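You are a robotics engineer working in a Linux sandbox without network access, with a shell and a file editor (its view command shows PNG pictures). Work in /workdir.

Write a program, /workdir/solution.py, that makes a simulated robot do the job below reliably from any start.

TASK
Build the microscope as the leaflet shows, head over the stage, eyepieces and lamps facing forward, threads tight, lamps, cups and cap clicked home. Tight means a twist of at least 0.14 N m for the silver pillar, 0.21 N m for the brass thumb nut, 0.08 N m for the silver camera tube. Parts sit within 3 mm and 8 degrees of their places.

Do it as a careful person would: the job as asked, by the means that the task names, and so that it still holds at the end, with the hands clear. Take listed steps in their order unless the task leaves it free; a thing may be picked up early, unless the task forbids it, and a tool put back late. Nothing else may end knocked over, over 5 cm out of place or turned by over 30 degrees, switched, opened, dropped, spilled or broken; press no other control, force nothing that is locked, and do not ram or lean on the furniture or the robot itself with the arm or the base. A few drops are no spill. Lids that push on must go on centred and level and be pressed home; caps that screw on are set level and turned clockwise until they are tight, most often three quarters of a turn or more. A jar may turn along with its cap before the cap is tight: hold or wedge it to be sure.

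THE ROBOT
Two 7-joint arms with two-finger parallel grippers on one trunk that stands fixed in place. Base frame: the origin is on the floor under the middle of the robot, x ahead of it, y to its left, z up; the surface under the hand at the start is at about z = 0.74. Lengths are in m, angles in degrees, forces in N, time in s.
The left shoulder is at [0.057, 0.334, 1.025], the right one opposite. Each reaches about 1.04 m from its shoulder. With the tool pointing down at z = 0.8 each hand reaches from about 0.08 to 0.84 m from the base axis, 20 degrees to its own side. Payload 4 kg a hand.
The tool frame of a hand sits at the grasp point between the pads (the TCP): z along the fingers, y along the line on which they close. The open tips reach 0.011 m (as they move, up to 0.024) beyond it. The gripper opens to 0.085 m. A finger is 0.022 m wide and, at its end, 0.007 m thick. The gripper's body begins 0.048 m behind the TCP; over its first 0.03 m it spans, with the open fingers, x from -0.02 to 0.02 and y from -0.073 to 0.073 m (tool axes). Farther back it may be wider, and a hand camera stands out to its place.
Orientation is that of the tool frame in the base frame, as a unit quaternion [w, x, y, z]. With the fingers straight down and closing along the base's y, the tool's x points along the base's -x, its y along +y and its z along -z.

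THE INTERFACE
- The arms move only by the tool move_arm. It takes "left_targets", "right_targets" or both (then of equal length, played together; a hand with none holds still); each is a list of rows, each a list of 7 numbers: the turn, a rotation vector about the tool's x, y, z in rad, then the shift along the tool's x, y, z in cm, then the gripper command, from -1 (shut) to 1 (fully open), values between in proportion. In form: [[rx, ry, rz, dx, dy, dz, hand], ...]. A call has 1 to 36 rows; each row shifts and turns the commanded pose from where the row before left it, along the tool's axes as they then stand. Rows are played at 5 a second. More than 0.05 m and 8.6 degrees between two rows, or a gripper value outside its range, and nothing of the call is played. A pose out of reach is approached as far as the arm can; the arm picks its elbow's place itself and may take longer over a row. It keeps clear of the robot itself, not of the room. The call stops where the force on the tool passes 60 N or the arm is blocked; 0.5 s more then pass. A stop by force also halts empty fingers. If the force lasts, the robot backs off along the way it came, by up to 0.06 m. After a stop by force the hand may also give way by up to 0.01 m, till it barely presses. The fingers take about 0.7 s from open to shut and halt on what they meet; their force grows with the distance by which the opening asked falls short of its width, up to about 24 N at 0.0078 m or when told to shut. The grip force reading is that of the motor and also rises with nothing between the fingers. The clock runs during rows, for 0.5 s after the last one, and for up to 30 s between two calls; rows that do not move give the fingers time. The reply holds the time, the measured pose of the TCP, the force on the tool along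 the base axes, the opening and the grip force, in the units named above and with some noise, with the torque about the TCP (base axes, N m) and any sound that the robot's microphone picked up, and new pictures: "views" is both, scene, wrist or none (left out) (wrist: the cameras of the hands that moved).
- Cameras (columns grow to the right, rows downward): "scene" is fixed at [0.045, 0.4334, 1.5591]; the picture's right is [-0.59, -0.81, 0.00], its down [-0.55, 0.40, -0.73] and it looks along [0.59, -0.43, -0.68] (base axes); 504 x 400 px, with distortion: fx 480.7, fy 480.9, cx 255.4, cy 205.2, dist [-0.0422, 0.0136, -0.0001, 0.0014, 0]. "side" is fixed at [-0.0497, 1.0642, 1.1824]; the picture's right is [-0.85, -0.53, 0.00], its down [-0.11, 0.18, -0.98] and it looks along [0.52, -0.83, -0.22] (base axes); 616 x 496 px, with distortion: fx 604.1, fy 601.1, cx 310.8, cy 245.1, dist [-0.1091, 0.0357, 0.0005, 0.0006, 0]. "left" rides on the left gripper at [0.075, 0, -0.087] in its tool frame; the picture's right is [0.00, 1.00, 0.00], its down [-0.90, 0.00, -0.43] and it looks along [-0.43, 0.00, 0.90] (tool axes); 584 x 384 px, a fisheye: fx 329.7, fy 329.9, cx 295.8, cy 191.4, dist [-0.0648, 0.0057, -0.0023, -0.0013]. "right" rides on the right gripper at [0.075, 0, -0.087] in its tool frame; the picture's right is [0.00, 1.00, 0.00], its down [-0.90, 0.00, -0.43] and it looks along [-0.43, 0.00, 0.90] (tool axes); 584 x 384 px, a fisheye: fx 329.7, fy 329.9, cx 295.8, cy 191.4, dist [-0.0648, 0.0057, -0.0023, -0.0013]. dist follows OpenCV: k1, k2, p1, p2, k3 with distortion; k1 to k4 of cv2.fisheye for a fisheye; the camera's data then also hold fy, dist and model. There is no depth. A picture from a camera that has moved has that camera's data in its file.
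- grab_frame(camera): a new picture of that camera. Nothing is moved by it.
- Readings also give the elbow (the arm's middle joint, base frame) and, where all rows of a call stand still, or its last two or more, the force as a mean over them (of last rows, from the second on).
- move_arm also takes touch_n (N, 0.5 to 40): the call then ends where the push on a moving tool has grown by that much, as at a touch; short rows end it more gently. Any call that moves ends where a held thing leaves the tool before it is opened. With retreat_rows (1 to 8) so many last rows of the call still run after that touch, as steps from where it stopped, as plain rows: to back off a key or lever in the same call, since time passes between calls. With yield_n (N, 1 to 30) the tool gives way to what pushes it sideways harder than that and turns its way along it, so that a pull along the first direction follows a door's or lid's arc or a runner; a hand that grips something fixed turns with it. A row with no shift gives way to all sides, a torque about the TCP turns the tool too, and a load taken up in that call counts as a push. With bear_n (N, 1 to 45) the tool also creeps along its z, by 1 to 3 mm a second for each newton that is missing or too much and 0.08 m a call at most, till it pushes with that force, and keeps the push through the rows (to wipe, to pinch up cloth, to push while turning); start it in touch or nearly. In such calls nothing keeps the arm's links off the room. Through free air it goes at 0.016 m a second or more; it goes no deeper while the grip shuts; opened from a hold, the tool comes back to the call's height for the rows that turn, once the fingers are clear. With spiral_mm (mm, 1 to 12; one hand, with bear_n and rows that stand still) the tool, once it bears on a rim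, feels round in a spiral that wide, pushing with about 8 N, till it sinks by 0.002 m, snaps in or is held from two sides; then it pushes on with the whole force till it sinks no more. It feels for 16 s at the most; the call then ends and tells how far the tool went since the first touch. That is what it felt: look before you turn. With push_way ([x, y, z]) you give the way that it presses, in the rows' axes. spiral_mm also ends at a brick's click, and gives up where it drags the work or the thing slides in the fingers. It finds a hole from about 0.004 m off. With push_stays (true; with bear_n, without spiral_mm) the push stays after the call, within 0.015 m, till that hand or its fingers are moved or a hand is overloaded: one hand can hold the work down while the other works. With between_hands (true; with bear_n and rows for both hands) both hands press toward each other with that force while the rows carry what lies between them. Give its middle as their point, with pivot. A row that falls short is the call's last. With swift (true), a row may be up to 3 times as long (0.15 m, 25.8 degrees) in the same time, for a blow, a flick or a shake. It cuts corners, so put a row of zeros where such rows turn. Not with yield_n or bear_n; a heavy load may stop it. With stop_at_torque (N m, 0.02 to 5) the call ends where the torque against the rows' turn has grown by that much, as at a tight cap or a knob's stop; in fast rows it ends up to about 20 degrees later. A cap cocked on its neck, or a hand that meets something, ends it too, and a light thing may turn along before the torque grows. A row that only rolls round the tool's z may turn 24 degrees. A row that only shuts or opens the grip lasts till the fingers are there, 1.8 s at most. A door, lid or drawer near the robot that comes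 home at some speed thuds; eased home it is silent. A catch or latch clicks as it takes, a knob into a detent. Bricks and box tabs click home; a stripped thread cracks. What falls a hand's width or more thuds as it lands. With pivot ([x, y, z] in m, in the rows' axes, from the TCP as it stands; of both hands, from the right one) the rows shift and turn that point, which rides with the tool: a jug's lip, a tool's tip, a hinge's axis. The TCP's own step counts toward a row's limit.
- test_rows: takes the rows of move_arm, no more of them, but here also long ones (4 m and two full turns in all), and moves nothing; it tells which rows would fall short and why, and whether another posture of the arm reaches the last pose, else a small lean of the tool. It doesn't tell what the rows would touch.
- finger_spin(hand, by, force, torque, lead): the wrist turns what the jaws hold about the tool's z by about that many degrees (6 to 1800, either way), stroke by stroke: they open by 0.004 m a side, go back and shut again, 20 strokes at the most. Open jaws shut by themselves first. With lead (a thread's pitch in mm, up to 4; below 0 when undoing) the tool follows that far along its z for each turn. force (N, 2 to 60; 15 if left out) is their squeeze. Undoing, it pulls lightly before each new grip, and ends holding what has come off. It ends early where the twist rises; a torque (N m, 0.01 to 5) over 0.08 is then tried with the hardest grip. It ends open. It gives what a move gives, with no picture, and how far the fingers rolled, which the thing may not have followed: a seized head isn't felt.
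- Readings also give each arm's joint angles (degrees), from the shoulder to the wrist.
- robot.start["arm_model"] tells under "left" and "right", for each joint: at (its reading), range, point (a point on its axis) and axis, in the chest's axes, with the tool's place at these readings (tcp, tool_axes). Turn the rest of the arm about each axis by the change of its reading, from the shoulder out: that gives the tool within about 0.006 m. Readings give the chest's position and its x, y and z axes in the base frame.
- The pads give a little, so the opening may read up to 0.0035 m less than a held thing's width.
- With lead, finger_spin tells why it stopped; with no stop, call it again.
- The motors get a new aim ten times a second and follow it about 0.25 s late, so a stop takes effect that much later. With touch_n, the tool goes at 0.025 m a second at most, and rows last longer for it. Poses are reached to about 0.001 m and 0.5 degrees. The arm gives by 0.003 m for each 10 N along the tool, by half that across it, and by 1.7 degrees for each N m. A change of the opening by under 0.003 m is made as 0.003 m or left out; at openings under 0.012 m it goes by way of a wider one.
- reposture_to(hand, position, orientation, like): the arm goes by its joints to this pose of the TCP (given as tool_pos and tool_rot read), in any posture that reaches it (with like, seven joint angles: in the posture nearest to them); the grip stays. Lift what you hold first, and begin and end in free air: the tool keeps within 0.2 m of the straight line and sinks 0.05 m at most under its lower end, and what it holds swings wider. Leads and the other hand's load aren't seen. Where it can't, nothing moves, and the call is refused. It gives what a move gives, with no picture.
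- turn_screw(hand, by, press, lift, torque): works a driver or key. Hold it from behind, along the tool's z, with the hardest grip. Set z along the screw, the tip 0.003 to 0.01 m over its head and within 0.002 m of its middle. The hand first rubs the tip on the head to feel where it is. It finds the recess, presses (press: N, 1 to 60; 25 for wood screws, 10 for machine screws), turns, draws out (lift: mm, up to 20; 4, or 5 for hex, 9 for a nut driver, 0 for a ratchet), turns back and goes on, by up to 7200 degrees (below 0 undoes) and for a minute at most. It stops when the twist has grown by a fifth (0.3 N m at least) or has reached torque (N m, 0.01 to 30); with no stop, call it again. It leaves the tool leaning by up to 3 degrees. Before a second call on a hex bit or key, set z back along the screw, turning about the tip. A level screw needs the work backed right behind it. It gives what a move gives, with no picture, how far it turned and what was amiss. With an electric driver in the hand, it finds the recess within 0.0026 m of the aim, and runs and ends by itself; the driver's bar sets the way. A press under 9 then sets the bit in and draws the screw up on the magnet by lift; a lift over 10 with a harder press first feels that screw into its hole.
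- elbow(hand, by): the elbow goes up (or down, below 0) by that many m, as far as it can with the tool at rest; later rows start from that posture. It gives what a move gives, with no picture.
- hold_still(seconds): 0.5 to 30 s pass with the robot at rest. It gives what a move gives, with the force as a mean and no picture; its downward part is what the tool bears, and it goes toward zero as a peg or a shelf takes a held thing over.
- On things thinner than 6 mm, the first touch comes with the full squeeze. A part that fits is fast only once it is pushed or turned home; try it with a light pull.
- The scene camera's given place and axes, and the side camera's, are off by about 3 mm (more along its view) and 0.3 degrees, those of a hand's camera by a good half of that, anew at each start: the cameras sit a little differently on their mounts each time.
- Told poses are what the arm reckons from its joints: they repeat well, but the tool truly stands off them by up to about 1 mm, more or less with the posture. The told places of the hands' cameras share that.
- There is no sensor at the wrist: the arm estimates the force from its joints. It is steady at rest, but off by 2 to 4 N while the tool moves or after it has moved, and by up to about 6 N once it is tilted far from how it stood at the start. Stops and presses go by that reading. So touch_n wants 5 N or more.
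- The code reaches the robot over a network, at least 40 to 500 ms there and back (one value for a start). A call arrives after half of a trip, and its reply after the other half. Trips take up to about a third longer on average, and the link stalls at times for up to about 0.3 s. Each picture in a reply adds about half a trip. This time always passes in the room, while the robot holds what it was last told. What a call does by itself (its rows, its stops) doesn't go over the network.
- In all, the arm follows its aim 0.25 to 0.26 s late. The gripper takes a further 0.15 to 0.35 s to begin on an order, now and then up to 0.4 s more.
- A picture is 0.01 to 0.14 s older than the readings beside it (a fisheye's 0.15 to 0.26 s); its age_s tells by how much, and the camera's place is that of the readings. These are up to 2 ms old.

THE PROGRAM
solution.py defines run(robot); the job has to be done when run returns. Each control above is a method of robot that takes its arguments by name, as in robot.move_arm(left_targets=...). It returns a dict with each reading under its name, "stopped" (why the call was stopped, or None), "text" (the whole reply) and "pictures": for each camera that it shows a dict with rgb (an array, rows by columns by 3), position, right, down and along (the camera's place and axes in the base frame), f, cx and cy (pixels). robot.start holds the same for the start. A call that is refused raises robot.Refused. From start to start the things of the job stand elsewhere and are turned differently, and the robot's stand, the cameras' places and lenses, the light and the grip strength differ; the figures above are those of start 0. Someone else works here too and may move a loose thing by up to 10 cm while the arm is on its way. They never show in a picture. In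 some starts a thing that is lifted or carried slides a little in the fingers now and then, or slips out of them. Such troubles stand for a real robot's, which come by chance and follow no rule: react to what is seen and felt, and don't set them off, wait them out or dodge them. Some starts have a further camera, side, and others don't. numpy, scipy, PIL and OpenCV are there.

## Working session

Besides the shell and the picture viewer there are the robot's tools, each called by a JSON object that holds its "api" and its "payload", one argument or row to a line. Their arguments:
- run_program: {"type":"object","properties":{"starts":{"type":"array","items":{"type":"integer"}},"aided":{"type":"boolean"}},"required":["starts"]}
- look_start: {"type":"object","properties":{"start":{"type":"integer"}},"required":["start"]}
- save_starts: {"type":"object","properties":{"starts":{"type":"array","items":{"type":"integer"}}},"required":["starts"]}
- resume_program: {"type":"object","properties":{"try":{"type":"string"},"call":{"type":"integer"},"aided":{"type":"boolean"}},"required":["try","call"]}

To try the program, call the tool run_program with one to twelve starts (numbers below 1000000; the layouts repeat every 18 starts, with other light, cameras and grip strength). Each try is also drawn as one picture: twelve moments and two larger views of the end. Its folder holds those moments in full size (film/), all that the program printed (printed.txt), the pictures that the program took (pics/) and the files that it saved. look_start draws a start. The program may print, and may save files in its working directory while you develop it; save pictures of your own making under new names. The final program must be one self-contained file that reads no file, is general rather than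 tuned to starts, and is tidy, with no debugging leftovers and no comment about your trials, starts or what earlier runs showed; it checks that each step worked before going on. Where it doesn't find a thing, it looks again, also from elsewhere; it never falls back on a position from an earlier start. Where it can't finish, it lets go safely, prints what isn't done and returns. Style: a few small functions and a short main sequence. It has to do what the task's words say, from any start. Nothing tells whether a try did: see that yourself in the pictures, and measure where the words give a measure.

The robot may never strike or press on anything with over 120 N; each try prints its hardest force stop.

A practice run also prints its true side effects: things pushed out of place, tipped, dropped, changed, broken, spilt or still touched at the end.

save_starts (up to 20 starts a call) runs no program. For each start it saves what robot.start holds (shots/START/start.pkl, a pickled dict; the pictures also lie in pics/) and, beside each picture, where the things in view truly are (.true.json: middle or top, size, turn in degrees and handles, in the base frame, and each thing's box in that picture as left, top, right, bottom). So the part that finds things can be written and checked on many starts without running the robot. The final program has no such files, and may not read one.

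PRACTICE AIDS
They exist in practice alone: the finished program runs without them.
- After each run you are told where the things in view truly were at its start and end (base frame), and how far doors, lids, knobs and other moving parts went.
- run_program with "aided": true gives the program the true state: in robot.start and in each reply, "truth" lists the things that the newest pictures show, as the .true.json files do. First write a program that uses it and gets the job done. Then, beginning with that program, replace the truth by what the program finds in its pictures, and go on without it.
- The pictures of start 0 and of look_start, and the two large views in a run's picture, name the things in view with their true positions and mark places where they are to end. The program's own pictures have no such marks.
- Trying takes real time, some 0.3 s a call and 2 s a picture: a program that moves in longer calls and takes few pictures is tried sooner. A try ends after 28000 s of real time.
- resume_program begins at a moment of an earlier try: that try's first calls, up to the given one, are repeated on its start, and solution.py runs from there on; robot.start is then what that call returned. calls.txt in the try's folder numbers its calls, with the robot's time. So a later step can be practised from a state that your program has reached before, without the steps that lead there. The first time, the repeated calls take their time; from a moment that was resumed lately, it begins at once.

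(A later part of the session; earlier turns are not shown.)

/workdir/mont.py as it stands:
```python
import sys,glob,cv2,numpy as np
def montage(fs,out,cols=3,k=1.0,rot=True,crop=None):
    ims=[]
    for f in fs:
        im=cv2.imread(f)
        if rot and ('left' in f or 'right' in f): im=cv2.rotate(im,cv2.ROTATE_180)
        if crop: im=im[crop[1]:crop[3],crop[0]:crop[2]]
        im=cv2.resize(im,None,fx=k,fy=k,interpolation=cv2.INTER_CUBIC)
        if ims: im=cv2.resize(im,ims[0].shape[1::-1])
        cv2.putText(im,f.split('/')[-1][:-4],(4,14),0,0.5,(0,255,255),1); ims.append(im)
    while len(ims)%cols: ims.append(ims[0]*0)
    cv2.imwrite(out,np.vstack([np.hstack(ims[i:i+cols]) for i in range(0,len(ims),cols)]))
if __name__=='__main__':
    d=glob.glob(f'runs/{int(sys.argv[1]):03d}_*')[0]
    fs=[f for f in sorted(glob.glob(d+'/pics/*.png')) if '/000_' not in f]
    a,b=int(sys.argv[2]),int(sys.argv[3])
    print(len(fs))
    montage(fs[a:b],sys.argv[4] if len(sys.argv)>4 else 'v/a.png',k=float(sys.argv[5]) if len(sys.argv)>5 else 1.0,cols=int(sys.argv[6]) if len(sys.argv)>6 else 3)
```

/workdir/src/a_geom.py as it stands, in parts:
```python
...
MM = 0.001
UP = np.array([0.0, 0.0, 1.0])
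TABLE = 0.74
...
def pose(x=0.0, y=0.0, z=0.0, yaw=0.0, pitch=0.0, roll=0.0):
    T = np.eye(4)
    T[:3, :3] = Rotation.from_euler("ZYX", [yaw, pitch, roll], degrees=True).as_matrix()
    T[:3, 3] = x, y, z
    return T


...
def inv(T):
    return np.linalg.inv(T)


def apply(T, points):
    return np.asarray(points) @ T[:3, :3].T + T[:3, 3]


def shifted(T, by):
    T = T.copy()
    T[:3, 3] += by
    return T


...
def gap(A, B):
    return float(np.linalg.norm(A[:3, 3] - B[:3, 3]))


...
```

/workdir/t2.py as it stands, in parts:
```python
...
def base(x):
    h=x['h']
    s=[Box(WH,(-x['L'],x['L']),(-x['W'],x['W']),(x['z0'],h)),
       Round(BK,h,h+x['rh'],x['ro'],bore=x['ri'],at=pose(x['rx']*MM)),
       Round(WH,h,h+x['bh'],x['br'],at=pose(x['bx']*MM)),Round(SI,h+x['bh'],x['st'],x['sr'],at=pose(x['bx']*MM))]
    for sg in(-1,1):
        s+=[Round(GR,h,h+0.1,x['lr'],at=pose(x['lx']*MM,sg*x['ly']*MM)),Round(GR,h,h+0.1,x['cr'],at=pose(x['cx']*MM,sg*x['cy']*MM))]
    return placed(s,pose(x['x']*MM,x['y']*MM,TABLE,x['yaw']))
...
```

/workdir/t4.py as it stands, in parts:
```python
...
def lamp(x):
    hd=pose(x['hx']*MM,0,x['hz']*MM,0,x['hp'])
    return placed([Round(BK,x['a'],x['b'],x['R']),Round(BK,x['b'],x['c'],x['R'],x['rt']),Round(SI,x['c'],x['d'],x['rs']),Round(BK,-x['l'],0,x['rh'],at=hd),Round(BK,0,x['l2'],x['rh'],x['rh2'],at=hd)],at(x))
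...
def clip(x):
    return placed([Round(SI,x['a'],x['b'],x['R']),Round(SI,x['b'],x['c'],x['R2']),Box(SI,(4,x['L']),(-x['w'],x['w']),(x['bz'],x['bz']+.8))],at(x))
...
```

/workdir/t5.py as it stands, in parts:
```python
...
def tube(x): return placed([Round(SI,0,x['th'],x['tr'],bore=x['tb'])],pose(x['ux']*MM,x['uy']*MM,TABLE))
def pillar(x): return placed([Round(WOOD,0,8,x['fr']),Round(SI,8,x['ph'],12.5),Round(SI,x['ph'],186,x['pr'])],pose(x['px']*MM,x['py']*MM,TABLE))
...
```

View /workdir/v/a.png

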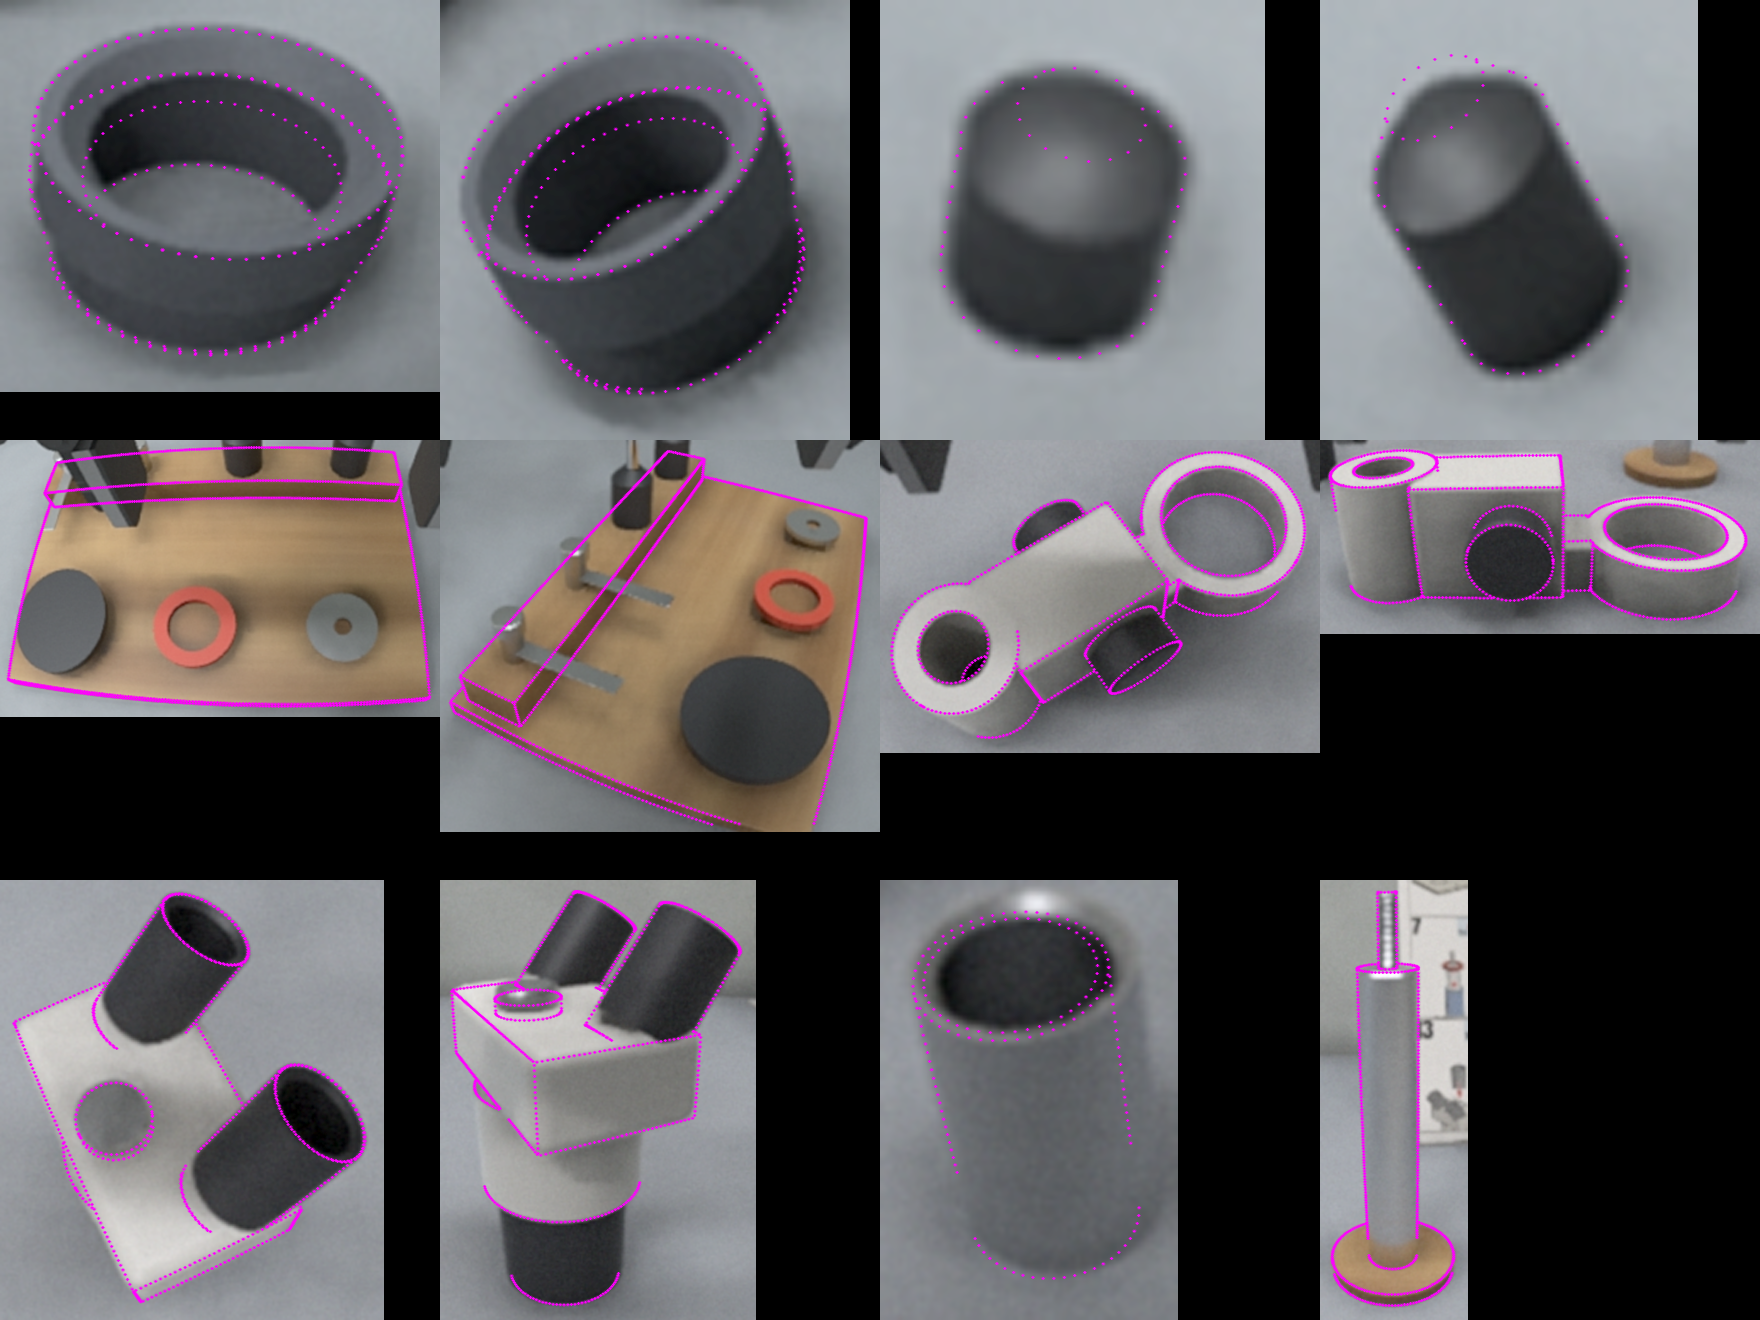

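```bash
cd /workdir
cat > lib1.py <<'EOF'
DOWN=pose(0,0,0,0,180,0)
def tool(p,yaw=0,tilt=0,flip=0):
    T=pose(0,0,0,yaw)@pose(0,0,0,0,-tilt)@pose(0,0,0,flip)@DOWN; T[:3,3]=p; return T
def grip_for(w): return float(np.clip(2*w/0.085-1,-1,1))
class Arm:
    def __init__(s,robot,hand):
        s.robot,s.hand=robot,hand; s.take(robot.start); s.g=1.0 if s.width>0.08 else -1.0
    def take(s,r):
        s.r=r; q=r[s.hand+'_tool_rot']; s.T=np.eye(4); s.T[:3,:3]=Rotation.from_quat([q[1],q[2],q[3],q[0]]).as_matrix(); s.T[:3,3]=r[s.hand+'_tool_pos']
        s.width=r[s.hand+'_gripper_width']; s.F=np.array(r[s.hand+'_contact_force']); s.p=s.T[:3,3].copy()
    def rows(s,T,step=0.04,ang=8.0,n=1):
        rv=Rotation.from_matrix(s.T[:3,:3].T@T[:3,:3]).as_rotvec(); d=T[:3,3]-s.p
        n=int(max(n,np.ceil(np.linalg.norm(d)/step),np.ceil(np.degrees(np.linalg.norm(rv))/ang)))
        out=[]; Rk=s.T[:3,:3]
        for k in range(n):
            out.append([*map(float,rv/n),*map(float,100*Rk.T@d/n),s.g]); Rk=Rk@Rotation.from_rotvec(rv/n).as_matrix()
        return out
    def say(s,tag,T=None):
        r=s.r; h=s.hand
        extra=[l for l in r['text'].split('\n') if not l.startswith(('left_','right_','clock','chest'))]
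        e='' if T is None else 'err %s %s'%(np.round(1000*(s.p-T[:3,3]),1),np.round(np.degrees(Rotation.from_matrix(s.T[:3,:3]@T[:3,:3].T).as_rotvec()),1))
        print(h[0],tag,'t',r['clock'],'p',np.round(1000*s.p,1),e,'F',r[h+'_contact_force'],'M',r[h+'_torque'],'w',round(1000*s.width,1),r[h+'_finger_force'],extra or '')
    def play(s,rows,**kw):
        while rows:
            r=s.robot.move_arm(**{s.hand+'_targets':rows[:36]},**kw); rows=rows[36:]; s.take(r)
            if r['stopped']: break
        return r
    def go(s,T,step=0.04,n=1,still=1,tag=None,**kw):
        r=s.play(s.rows(T,step,n=n)+[[0]*6+[s.g]]*still,**kw)
        if tag or r['stopped']: s.say(tag,T)
        return r
    def exact(s,T,tag=None,**kw):
        s.go(T,**kw)
        for k in range(3):
            if gap(s.T,T)<0.0003: break
            s.go(T)
        if tag: s.say(tag,T)
    def by(s,d,**kw): return s.go(shifted(s.T,d),**kw)
    def grip(s,w,tag=None):
        s.g=grip_for(w); s.play([[0]*6+[s.g]])
        if tag: s.say(tag)
    def look(s): return s.robot.grab_frame(camera=s.hand)
    def J(s): print(s.hand,s.r[s.hand+'_joint angles'],s.r[s.hand+'_elbow'])
EOF
cat > mk.sh <<'EOF'
#!/bin/bash
cat src/a_geom.py lib1.py $1 > solution.py
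EOF
chmod +x mk.sh; cat > e1.py <<'EOF'
def run(robot):
    L,R=Arm(robot,'left'),Arm(robot,'right')
    T=tool([0.40,-0.32,0.82],-30)
    for k in range(4): R.go(T,tag='conv')
    for w in (0.085,0.06,0.03,0.0):
        R.grip(w,'grip'); R.go(tool([0.40,-0.32,0.775],-30)); R.by([0,0,-0.035],step=0.002,still=0,touch_n=6,tag='touch'); R.play([[0]*6+[R.g]]*3); R.say('rest'); R.by([0,0,0.03])
    # palm depth on the pillar stud (top 0.926)
    L.grip(0.03); L.exact(tool([0.697,0.185,0.97],30),'over'); L.by([0,0,-0.12],step=0.005,still=0,touch_n=6,tag='palm'); L.J(); L.go(tool([0.697,0.185,0.97],30))
    # photos of the right gripper
    L.grip(0.085); L.go(tool([0.5,0.15,1.05],30))
    L.go(tool([0.5,0.05,1.05],-30,30)); L.J()
    L.go(tool([0.5,0.03,1.05],-60,50));L.J()
    R.go(tool([0.45,-0.25,1.0],-30))
    for w,yaw in ((0.085,-90),(0.022,-90),(0.054,0)):
        R.grip(w); R.go(tool([0.52,-0.14,1.0],yaw)); R.J(); L.look(); robot.grab_frame(camera='side')
    L.go(tool([0.5,0.05,1.05],-30,30)); L.go(tool([0.5,0.3,1.05],30))
    # drag the base by its boss
    B=pose(.4754,-.0385,TABLE,175.27); boss=apply(B,[-0.075,0,0.0225+0.0235])
    R.grip(0.06); R.go(tool(boss+[0,0,0.05],-5)); R.exact(tool(boss,-5),'at boss'); R.grip(0,'shut')
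    R.by([0.03,0,0],step=0.005,tag='drag x'); 
    R.by([0.0,0.03,0],step=0.005,tag='drag y'); R.look()
    c=R.p+[-0.075,0.006,0]
    for k in range(1,5):
        T=pose(*c)@pose(0,0,0,-10)@inv(pose(*c))@R.T; R.go(T,n=4,tag='turn')
    R.look()
    R.by([0,0,0.01],step=0.002,still=3,tag='lift'); R.by([0,0,-0.01],step=0.002,still=3,tag='down')
    R.grip(0.06); R.by([0,0,0.15]); R.look()
EOF
./mk.sh e1.py
```

```text
(no output)
```

{"api": "run_program", "payload": {
  "starts": [9],
  "aided": true
}}

```text
start 9: the program ran to its end; ended at 98 s after 65 calls; force stops 0; side effects: none; picture: runs/005_start9/film.png
truly, at the start (base frame, m): microscope base middle [0.475, -0.039, 0.761], turned -95.0 degrees; black stage plate middle [0.658, -0.205, 0.759], turned -90.0 degrees; stage clip middle [0.733, -0.19, 0.768], turned -90.0 degrees; stage clip middle [0.733, -0.24, 0.768], turned -90.0 degrees; blue spacer sleeve middle [0.756, -0.005, 0.787], turned -141.0 degrees; red thrust ring middle [0.658, -0.28, 0.758], turned -90.0 degrees; focus arm middle [0.543, 0.183, 0.765], turned 34.0 degrees; steel washer middle [0.658, -0.35, 0.757], turned -90.0 degrees; microscope head middle [0.558, 0.391, 0.818], turned 26.0 degrees; green eyepiece camera middle [0.56, -0.322, 0.766], turned 58.0 degrees; eyepiece middle [0.543, -0.179, 0.765], turned -91.0 degrees; eyepiece middle [0.929, -0.3, 0.765], turned 45.0 degrees; spot lamp middle [0.743, -0.3, 0.805], turned -90.0 degrees; spot lamp middle [0.743, -0.36, 0.805], turned -90.0 degrees; silver pillar middle [0.697, 0.185, 0.837], turned -94.0 degrees; brass thumb nut middle [0.461, -0.418, 0.747], turned 111.0 degrees
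truly, at the end (base frame, m): microscope base middle [0.491, -0.048, 0.761], turned -100.0 degrees; black stage plate middle [0.658, -0.205, 0.759], turned -90.0 degrees; stage clip middle [0.733, -0.19, 0.768], turned -90.0 degrees; stage clip middle [0.733, -0.24, 0.768], turned -90.0 degrees; blue spacer sleeve middle [0.756, -0.005, 0.787], turned -141.0 degrees; red thrust ring middle [0.658, -0.28, 0.758], turned -90.0 degrees; focus arm middle [0.543, 0.183, 0.765], turned 34.0 degrees; steel washer middle [0.658, -0.35, 0.757], turned -90.0 degrees; microscope head middle [0.558, 0.391, 0.818], turned 26.0 degrees; green eyepiece camera middle [0.56, -0.322, 0.766], turned 58.0 degrees; eyepiece middle [0.543, -0.179, 0.765], turned -91.0 degrees; eyepiece middle [0.929, -0.3, 0.765], turned 45.0 degrees; spot lamp middle [0.743, -0.3, 0.805], turned -90.0 degrees; spot lamp middle [0.743, -0.36, 0.805], turned -90.0 degrees; silver pillar middle [0.697, 0.185, 0.837], turned -94.0 degrees; brass thumb nut middle [0.461, -0.418, 0.747], turned 111.0 degrees
 on the tool changed by as much as was asked; the commanded pose now lies on the row's line, as far along as the tool got"]
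left [1.8, 59.4, -33.0, 47.2, 28.5, 79.3, 124.2] [0.42, 0.3251, 1.2418]
left [-9.9, 18.0, -55.8, 100.9, 30.8, 41.9, 151.1] [0.1819, 0.3592, 1.427]
left [-39.1, 39.0, -86.1, 113.6, 50.0, 19.7, 170.3] [0.255, 0.503, 1.3559]
right [0.7, 32.6, -37.2, 77.5, 19.5, 76.3, 52.0] [0.2829, -0.3339, 1.3809]
right [0.6, 32.5, -37.2, 77.6, 19.5, 76.2, 52.0] [0.2828, -0.334, 1.382]
right [-8.8, 39.9, -59.5, 77.1, 34.0, 81.8, 130.8] [0.3209, -0.3789, 1.3509]
r at boss t 76.4 p [550.1 -44.7 785.9] err [-0.  -0.  -0.1] [0.4 0.2 0.1] F [-1.0, 0.4, -1.1] M [0.05, -0.2, -0.09] w 60.1 0.0 ["right joints allow a turn about the tool's z of: [360.0, -70.0]"]
r shut t 78.3 p [549.9 -45.4 786. ]  F [0.6, -1.9, 0.0] M [-0.53, -0.01, -0.29] w 41.8 27.4 ["right joints allow a turn about the tool's z of: [360.0, -70.0]"]
r drag x t 80.5 p [568.6 -40.9 784.7] err [-11.3   4.5  -1.3] [-0.   1.5  0.3] F [-18.1, -1.3, 3.5] M [-0.47, 0.22, -0.17] w 41.8 27.7 ["right joints allow a turn about the tool's z of: [350.0, -60.0]"]
r drag y t 82.5 p [580.5 -22.5 784.9] err [ 11.9 -11.6   0.2] [-0.6 -1.2 -0.4] F [-1.7, -12.1, -0.5] M [0.03, -0.15, 0.08] w 41.5 27.6 ["right joints allow a turn about the tool's z of: [350.0, -60.0]"]
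r turn t 84.3 p [578.8 -23.2 785. ] err [ 0.5 12.2  0.1] [ 0.7 -0.6  0.9] F [4.0, 6.1, -1.4] M [-0.26, -0.32, 0.24] w 41.8 28.0 ["right joints allow a turn about the tool's z of: [340.0, -80.0]"]
r turn t 85.9 p [574.5 -33.6 785. ] err [-2.   2.2  0. ] [ 0.7  0.3 -0.6] F [0.1, 8.0, -1.9] M [0.1, -0.48, 0.04] w 41.5 27.1 ["right joints allow a turn about the tool's z of: [330.0, -90.0]"]
r turn t 87.7 p [570.8 -44.  785.4] err [0.3 1.3 0.4] [0.1 0.  0.5] F [3.7, 9.3, -0.4] M [-0.32, 0.14, 0.28] w 41.8 28.1 ["right joints allow a turn about the tool's z of: [330.0, -100.0]"]
r turn t 89.3 p [565.8 -55.2 785.8] err [ 0.8 -0.3  0.4] [-0.2 -0.2 -0.5] F [4.6, 9.0, -1.8] M [0.0, 0.04, -0.15] w 41.5 28.0 ["right joints allow a turn about the tool's z of: [320.0, -110.0]"]
r lift t 91.9 p [563.8 -60.9 787.2] err [-2.  -5.7 -8.6] [-0.4  0.3 -1. ] F [1.4, 3.9, -13.9] M [0.01, -0.21, -0.57] w 41.5 27.4 ["right joints allow a turn about the tool's z of: [320.0, -110.0]"]
r down t 94.3 p [563.8 -60.8 786.3] err [0.  0.1 9.1] [ 0.1 -0.2  0.3] F [-5.9, 1.3, -0.5] M [0.17, -0.38, -0.46] w 41.5 27.8 ["right joints allow a turn about the tool's z of: [320.0, -110.0]"]
```

```bash
cd /workdir && head -18 runs/005_start9/printed.txt | sed 's/\["right joints.*//; s/the force on the tool changed.*//' | cut -c1-230; python3 mont.py 5 0 9 v/a.png
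```

```text
r conv t 2.4 p [ 399.6 -319.6  819.2] err [-0.4  0.4 -0.8] [0.1 0.3 0.1] F [-0.5, 1.6, -1.2] M [-0.22, 0.02, -0.1] w 85.3 0.1 
r conv t 3.4 p [ 400.1 -320.5  820.4] err [ 0.1 -0.5  0.4] [ 0.3 -0.2  0.1] F [-0.6, 1.1, 0.0] M [-0.09, -0.04, -0.11] w 85.3 0.1 
r conv t 4.4 p [ 400.  -320.   819.6] err [ 0.   0.  -0.4] [-0.4 -0.1 -0.3] F [-1.9, 1.2, 0.5] M [-0.14, -0.38, -0.07] w 85.3 0.2 
r conv t 5.4 p [ 400.5 -320.   821.1] err [0.5 0.  1.1] [0.1 0.2 0.3] F [-1.1, 0.1, -0.5] M [-0.03, -0.12, -0.12] w 85.3 0.0 
r grip t 6.3 p [ 400.4 -319.9  821. ]  F [-1.2, 0.1, -0.5] M [-0.02, -0.12, -0.12] w 85.3 0.1 
r touch t 11.1 p [ 400.5 -319.6  750.7] err [ 1.4 -0.4 11.3] [0. 0. 0.] F [-1.6, 1.2, 0.0] M [-0.17, -0.26, -0.06] w 85.3 0.3 
r rest t 12.3 p [ 400.7 -319.7  750.7]  F [-1.4, 1.1, -0.4] M [-0.17, -0.24, -0.06] w 85.3 0.1 
r grip t 14.7 p [ 399.4 -320.3  780.9]  F [0.0, 1.6, -0.4] M [-0.16, 0.02, -0.22] w 60.1 0.1 
r touch t 18.5 p [ 400.1 -319.7  758.9] err [-0.5 -0.2 18.7] [0. 0. 0.] F [-1.3, 0.8, 0.5] M [-0.23, -0.27, -0.08] w 60.5 0.3 
r rest t 19.8 p [ 400.1 -319.6  758.9]  F [-1.3, 1.0, -0.3] M [-0.23, -0.25, -0.06] w 60.5 0.3 
r grip t 22.0 p [ 400.3 -319.6  788.9]  F [-1.1, 1.7, -1.7] M [-0.16, -0.13, -0.16] w 30.1 0.1 
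r touch t 25.2 p [ 400.6 -320.1  763.5] err [ 0.8 -0.3 24. ] [0. 0. 0.] F [-0.6, 1.0, -0.2] M [-0.16, -0.15, -0.02] w 30.1 0.0 
r rest t 26.4 p [ 400.6 -320.2  763.6]  F [-0.6, 1.0, -0.5] M [-0.18, -0.15, -0.03] w 30.1 0.0 
r grip t 28.8 p [ 400.1 -320.3  793.5]  F [-0.5, 1.4, 0.2] M [-0.13, -0.04, -0.19] w 0.0 21.5 
r touch t 32.2 p [ 400.6 -319.5  763.7] err [ 0.6 -0.3 23.8] [-0.   0.  -0.1] F [-0.1, 0.8, 1.0] M [-0.09, -0.05, -0.11] w 0.0 21.5 
r rest t 33.4 p [ 400.7 -319.7  763.7]  F [0.2, 0.7, 0.1] M [-0.09, -0.04, -0.11] w 0.0 20.6 
l over t 37.7 p [697.  185.  970.2] err [0.  0.  0.2] [-0.1 -0.   0. ] F [0.1, -0.6, -1.4] M [0.19, -0.06, 0.05] w 29.5 0.0 ["left joints allow a turn about the tool's z of: [50.0, -320.0]"]
l palm t 42.4 p [697.  184.6 877.8] err [ 0.  -0.4 27.6] [0. 0. 0.] F [0.2, -1.1, 0.6] M [0.36, 0.06, 0.1] w 29.5 0.1 ["left joints allow a turn about the tool's z of: [60.0, -330.0]", "stopped in row 20 (left hand): 
9
```

View /workdir/v/a.png

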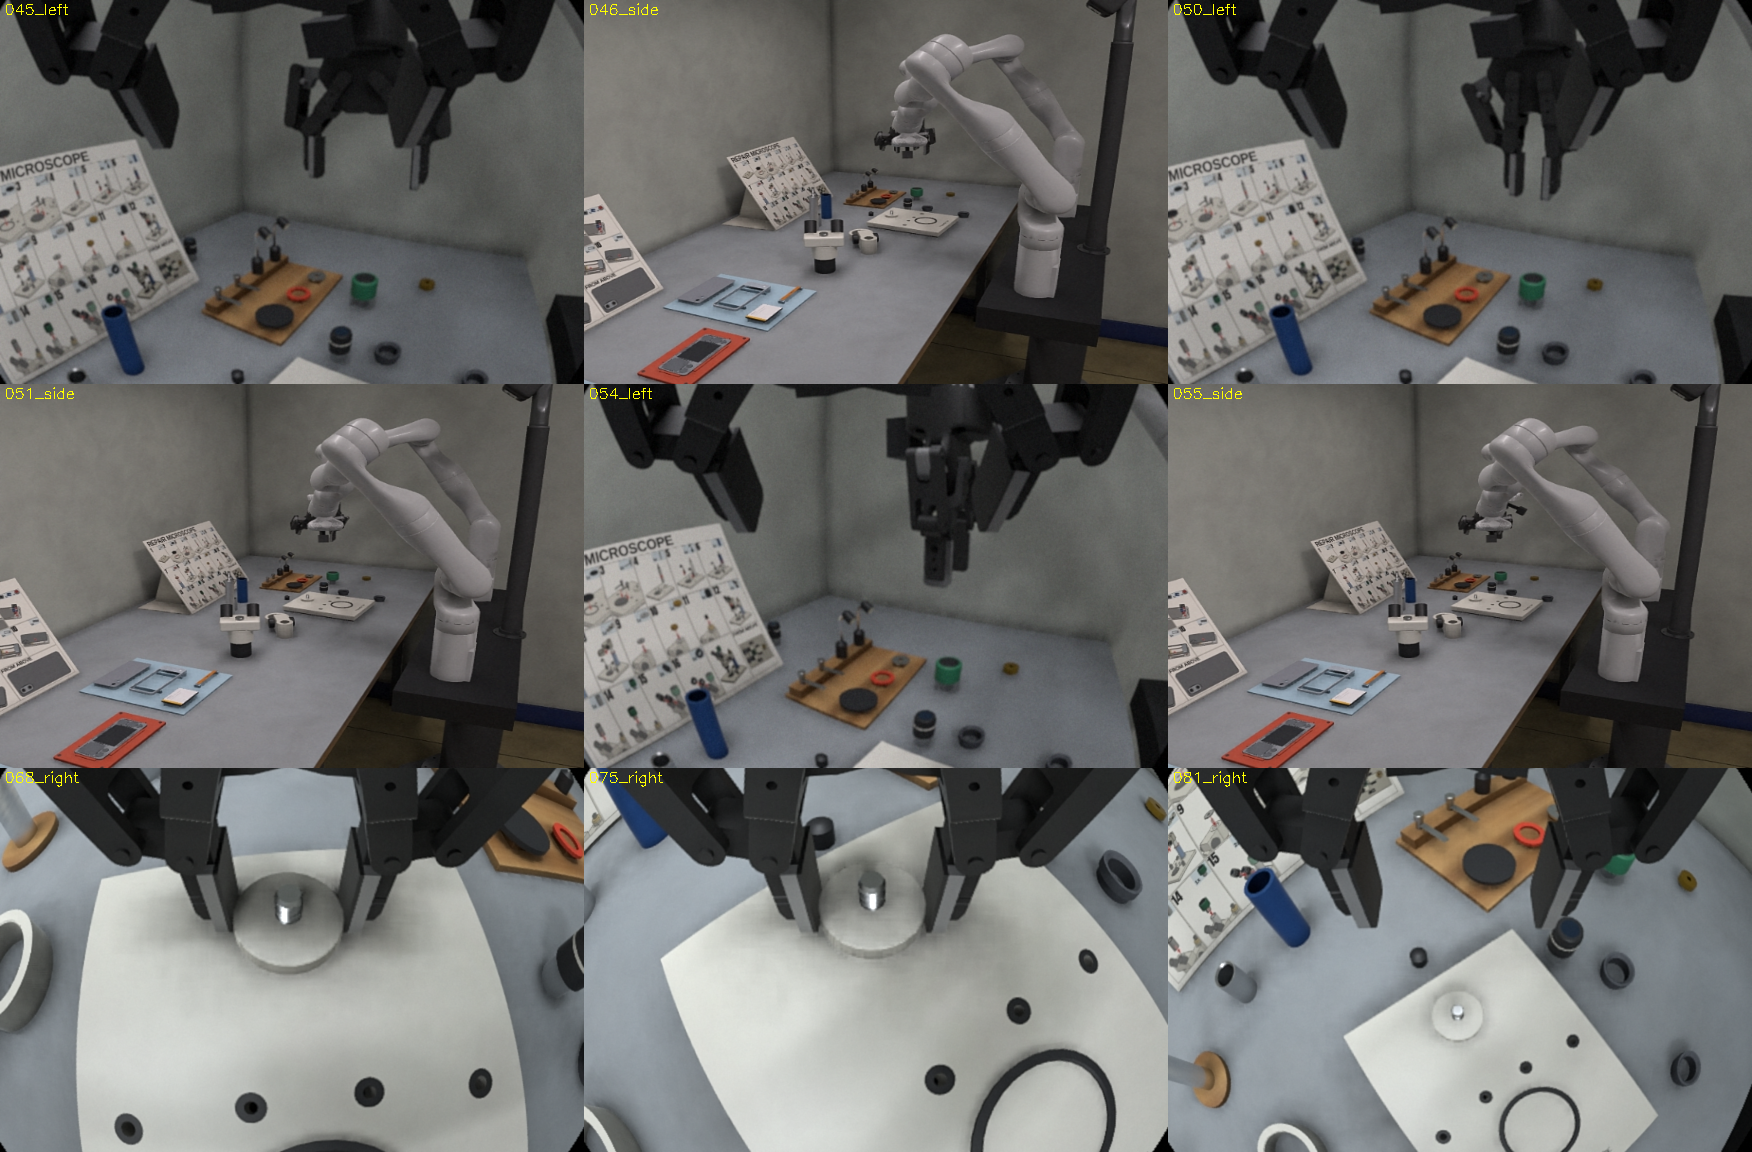

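```bash
cd /workdir
python3 - <<'EOF'
s=open('lib1.py').read()
s=s.replace("not l.startswith(('left_','right_','clock','chest'))]","not l.startswith(('left_','right_','clock','chest')) and 'joints allow' not in l]\n        extra=[l.replace(\"the force on the tool changed by as much as was asked; the commanded pose now lies on the row's line, as far along as the tool got\",'touch') for l in extra]")
s+='''
def tip(w): return float(np.interp(w,np.array([0,10,30,44,60,70,85])*MM,np.array([23.8,24.2,23.5,22,18.9,16.1,10.7])*MM))
def truth(robot,name):
    r=robot.grab_frame(camera='scene')
    print('TRUTH',[(t['centre'],t['yaw'],t['tilt']) for t in r.get('truth',[]) if name in t['name']])
def pick(A,T,pre,up=0.06,back=0.06):
    A.g=grip_for(pre); A.go(T@pose(0,0,-back)); A.go(T@pose(0,0,-0.01),step=0.02); A.exact(T,step=0.005); A.grip(0,'grip'); T=A.T.copy(); A.by([0,0,0.02],step=0.005,still=0); A.by([0,0,up],step=0.02,tag='lifted'); return T
def insert(A,T,way,depth,f=8,spiral=4,touch=6,slack=0.0015):
    way=np.array(way,float)
    A.go(shifted(T,-way*(depth+0.015)),step=0.03); A.exact(shifted(T,-way*(depth+0.003)),step=0.005,tag='hover')
    A.go(shifted(T,way*0.003),step=0.002,still=0,touch_n=touch,tag='in')
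    left=(T[:3,3]-A.p)@way; print('   left',round(1000*left,1))
    if left>slack and spiral:
        A.play([[0]*6+[A.g]]*5,bear_n=f,spiral_mm=spiral,push_way=list(map(float,A.T[:3,:3].T@way))); A.say('spiral',T)
        left=(T[:3,3]-A.p)@way; print('   left',round(1000*left,1))
def release(A,w,back=0.06):
    A.grip(w); A.go(A.T@pose(0,0,-back),step=0.02)
B=pose(.4754,-.0385,TABLE,175.27); TR=pose(.6586,-.2794,TABLE,180)
def P(T,x,y,z): return apply(T,np.array([x,y,z])*MM)
'''
open('lib1.py','w').write(s)
EOF
cat > e2.py <<'EOF'
def run(robot):
    L,R=Arm(robot,'left'),Arm(robot,'right')
    L.go(tool([0.5,0.3,1.05],30))
    print('plate')
    R.go(tool([0.6,-0.2,0.95]))
    pick(R,tool(P(TR,0,-75,17+19.3)),0.072); R.look()
    insert(R,tool(P(B,40,0,23+19.3),-5),-UP,0.002); R.look(); release(R,0.07)
    for ty,by in ((-90,-20),(-40,20)):
        print('clip')
        T=tool(P(TR,-95,ty,24+17),0,15)@pose(0,0,-0.016)
        R.go(shifted(T,[-0.05,0,0.08]))
        pick(R,T,0.03,back=0.04); R.look()
        insert(R,B@pose(-.008,by*MM,.022)@inv(TR@pose(-.095,ty*MM,.024))@T,-UP,0.013); R.look(); release(R,0.03)
    truth(robot,'stage')
    R.go(tool([0.5,-0.3,1.05],-30))
    print('pillar')
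    L.go(tool([0.697,0.185,1.0],30))
    T=tool([0.697,0.185,0.886],30)
    pick(L,T,0.05,up=0.04); L.look()
    T=tool(P(B,-75,0,30+138),30); L.go(shifted(T,[0,0,0.05]))
    insert(L,T,-UP,0.013); L.look()
    truth(robot,'pillar')
    L.grip(0.04,'open'); truth(robot,'pillar')
    for k in range(2):
        r=robot.finger_spin(hand='left',by=1080,force=30,torque=0.2,lead=1.5); L.take(r); L.say('spin')
        truth(robot,'pillar'); truth(robot,'base')
EOF
./mk.sh e2.py
```

```text
(no output)
```

{"api": "run_program", "payload": {
  "starts": [9],
  "aided": true
}}

```text
start 9: the program ran to its end; ended at 265 s after 89 calls; force stops 0; side effects: none; picture: runs/006_start9/film.png
truly, at the start (base frame, m): microscope base middle [0.475, -0.039, 0.761], turned -95.0 degrees; black stage plate middle [0.658, -0.205, 0.759], turned -90.0 degrees; stage clip middle [0.733, -0.19, 0.768], turned -90.0 degrees; stage clip middle [0.733, -0.24, 0.768], turned -90.0 degrees; blue spacer sleeve middle [0.756, -0.005, 0.787], turned -141.0 degrees; red thrust ring middle [0.658, -0.28, 0.758], turned -90.0 degrees; focus arm middle [0.543, 0.183, 0.765], turned 34.0 degrees; steel washer middle [0.658, -0.35, 0.757], turned -90.0 degrees; microscope head middle [0.558, 0.391, 0.818], turned 26.0 degrees; green eyepiece camera middle [0.56, -0.322, 0.766], turned 58.0 degrees; eyepiece middle [0.543, -0.179, 0.765], turned -91.0 degrees; eyepiece middle [0.929, -0.3, 0.765], turned 45.0 degrees; spot lamp middle [0.743, -0.3, 0.805], turned -90.0 degrees; spot lamp middle [0.743, -0.36, 0.805], turned -90.0 degrees; silver pillar middle [0.697, 0.185, 0.837], turned -94.0 degrees; brass thumb nut middle [0.461, -0.418, 0.747], turned 111.0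 degrees
truly, at the end (base frame, m): microscope base middle [0.475, -0.036, 0.761], turned -93.0 degrees; black stage plate middle [0.435, -0.034, 0.765], turned -93.0 degrees; stage clip middle [0.465, -0.016, 0.766], turned -93.0 degrees; stage clip middle [0.462, -0.055, 0.766], turned -94.0 degrees; blue spacer sleeve middle [0.756, -0.005, 0.787], turned -141.0 degrees; red thrust ring middle [0.658, -0.28, 0.758], turned -90.0 degrees; focus arm middle [0.543, 0.183, 0.765], turned 34.0 degrees; steel washer middle [0.658, -0.35, 0.757], turned -90.0 degrees; microscope head middle [0.558, 0.391, 0.818], turned 26.0 degrees; green eyepiece camera middle [0.56, -0.322, 0.766], turned 58.0 degrees; eyepiece middle [0.543, -0.179, 0.765], turned -91.0 degrees; eyepiece middle [0.929, -0.3, 0.765], turned 45.0 degrees; spot lamp middle [0.743, -0.3, 0.805], turned -87.0 degrees; spot lamp middle [0.743, -0.359, 0.805], turned -90.0 degrees; silver pillar middle [0.55, -0.041, 0.859], turned -88.0 degrees; brass thumb nut middle [0.461, -0.418, 0.747], turned 111.0 degrees
8.1 
r hover t 67.3 p [481.2 -19.2 809.8] err [ 0.3 -0.3 -0.7] [-0.1  0.4  0.1] F [-0.5, 0.4, -0.9] M [-0.04, -0.04, -0.22] w 12.7 27.7 
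r in t 69.9 p [481.  -19.3 793.6] err [ 0.1 -0.4  2.1] [ 0.1 -0.1  0.1] F [-2.2, 0.3, 3.2] M [-0.25, -0.27, -0.18] w 12.7 27.5 
   left -0.9
clip
r grip t 84.3 p [ 749.8 -239.6  796.8]  F [-0.4, 1.9, 0.8] M [-0.25, -0.07, -0.39] w 12.7 28.0 
r lifted t 87.5 p [ 749.1 -238.8  875.9] err [-0.4  1.3 -1.1] [-0.   0.1  0.1] F [-1.4, 1.3, -1.3] M [-0.03, -0.29, -0.14] w 12.7 27.7 
r hover t 95.4 p [477.9 -58.8 810.7] err [ 0.3 -0.   0.2] [-0.   0.2 -0.2] F [-0.7, 0.5, -1.5] M [-0.12, -0.2, -0.18] w 12.7 28.2 
r in t 98.1 p [477.8 -58.9 794.9] err [ 0.2 -0.1  3.4] [-0.   0.2 -0.2] F [-2.1, 1.2, -1.2] M [-0.13, -0.28, -0.06] w 12.7 27.4 ['stopped in row 10 (right hand): touch']
   left 0.4
TRUTH [([0.435, -0.036, 0.765], -94.0, 0), ([0.465, -0.018, 0.766], -94.0, 0), ([0.461, -0.058, 0.766], -95.0, 0)]
pillar
l grip t 113.7 p [697.3 185.2 886.5]  F [-0.6, -2.0, -0.8] M [0.46, -0.12, -0.06] w 24.5 27.3 
l lifted t 116.7 p [697.2 184.9 945.7] err [-0.4 -0.2 -1. ] [0. 0. 0.] F [-0.8, -1.8, -2.1] M [0.47, -0.16, 0.02] w 24.5 28.1 
l hover t 121.5 p [550.3 -44.8 924. ] err [ 0.2 -0.1  0. ] [ 0.2 -0.3 -0.2] F [-1.0, -0.7, -1.7] M [0.24, -0.06, 0.01] w 24.5 27.5 
l in t 123.0 p [550.4 -45.  921.8] err [ 0.3 -0.3 16.8] [ 0.1 -0.3  0.3] F [-0.7, -1.5, -0.8] M [0.35, -0.25, 0.04] w 24.5 27.5 ['stopped in row 4 (left hand): touch']
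   left 13.8
l spiral t 133.4 p [549.9 -40.8 914.1] err [-0.2  3.9  6.1] [-0.1 -0.3  0.5] F [-0.1, -0.4, -1.7] M [0.1, 0.01, 0.05] w 24.5 27.7 ['the left tool went since the first touch: [-0.0005, 0.0044, -0.0076]', 'stopped in row 5 (left hand): it sank and bears again, or is held from two sides; the commanded pose is now the measured one']
   left 6.1
TRUTH [([0.55, -0.041, 0.865], -95.0, 0)]
l open t 134.9 p [549.9 -40.9 914.3]  F [-0.4, -0.5, 0.3] M [0.15, -0.04, 0.04] w 40.0 0.1 
TRUTH [([0.55, -0.041, 0.865], -95.0, 0)]
l spin t 196.9 p [550.5 -40.9 911.8]  F [-1.2, -0.8, -0.2] M [0.3, -0.14, 0.16] w 38.1 0.0 ['fingers rolled: 790.0', 'strokes: 5']
TRUTH [([0.55, -0.041, 0.862], -164.0, 0)]
TRUTH [([0.475, -0.036, 0.761], -93.0, 0)]
l spin t 264.2 p [550.2 -40.2 908.6]  F [0.8, -0.6, 0.7] M [-0.01, 0.18, 0.05] w 38.1 0.1 ['fingers rolled: 630.0', 'strokes: 6', 'stopped: the twist at the wrist rose to the torque asked for']
TRUTH [([0.55, -0.041, 0.859], -88.0, 0)]
TRUTH [([0.475, -0.036, 0.761], -93.0, 0)]
```

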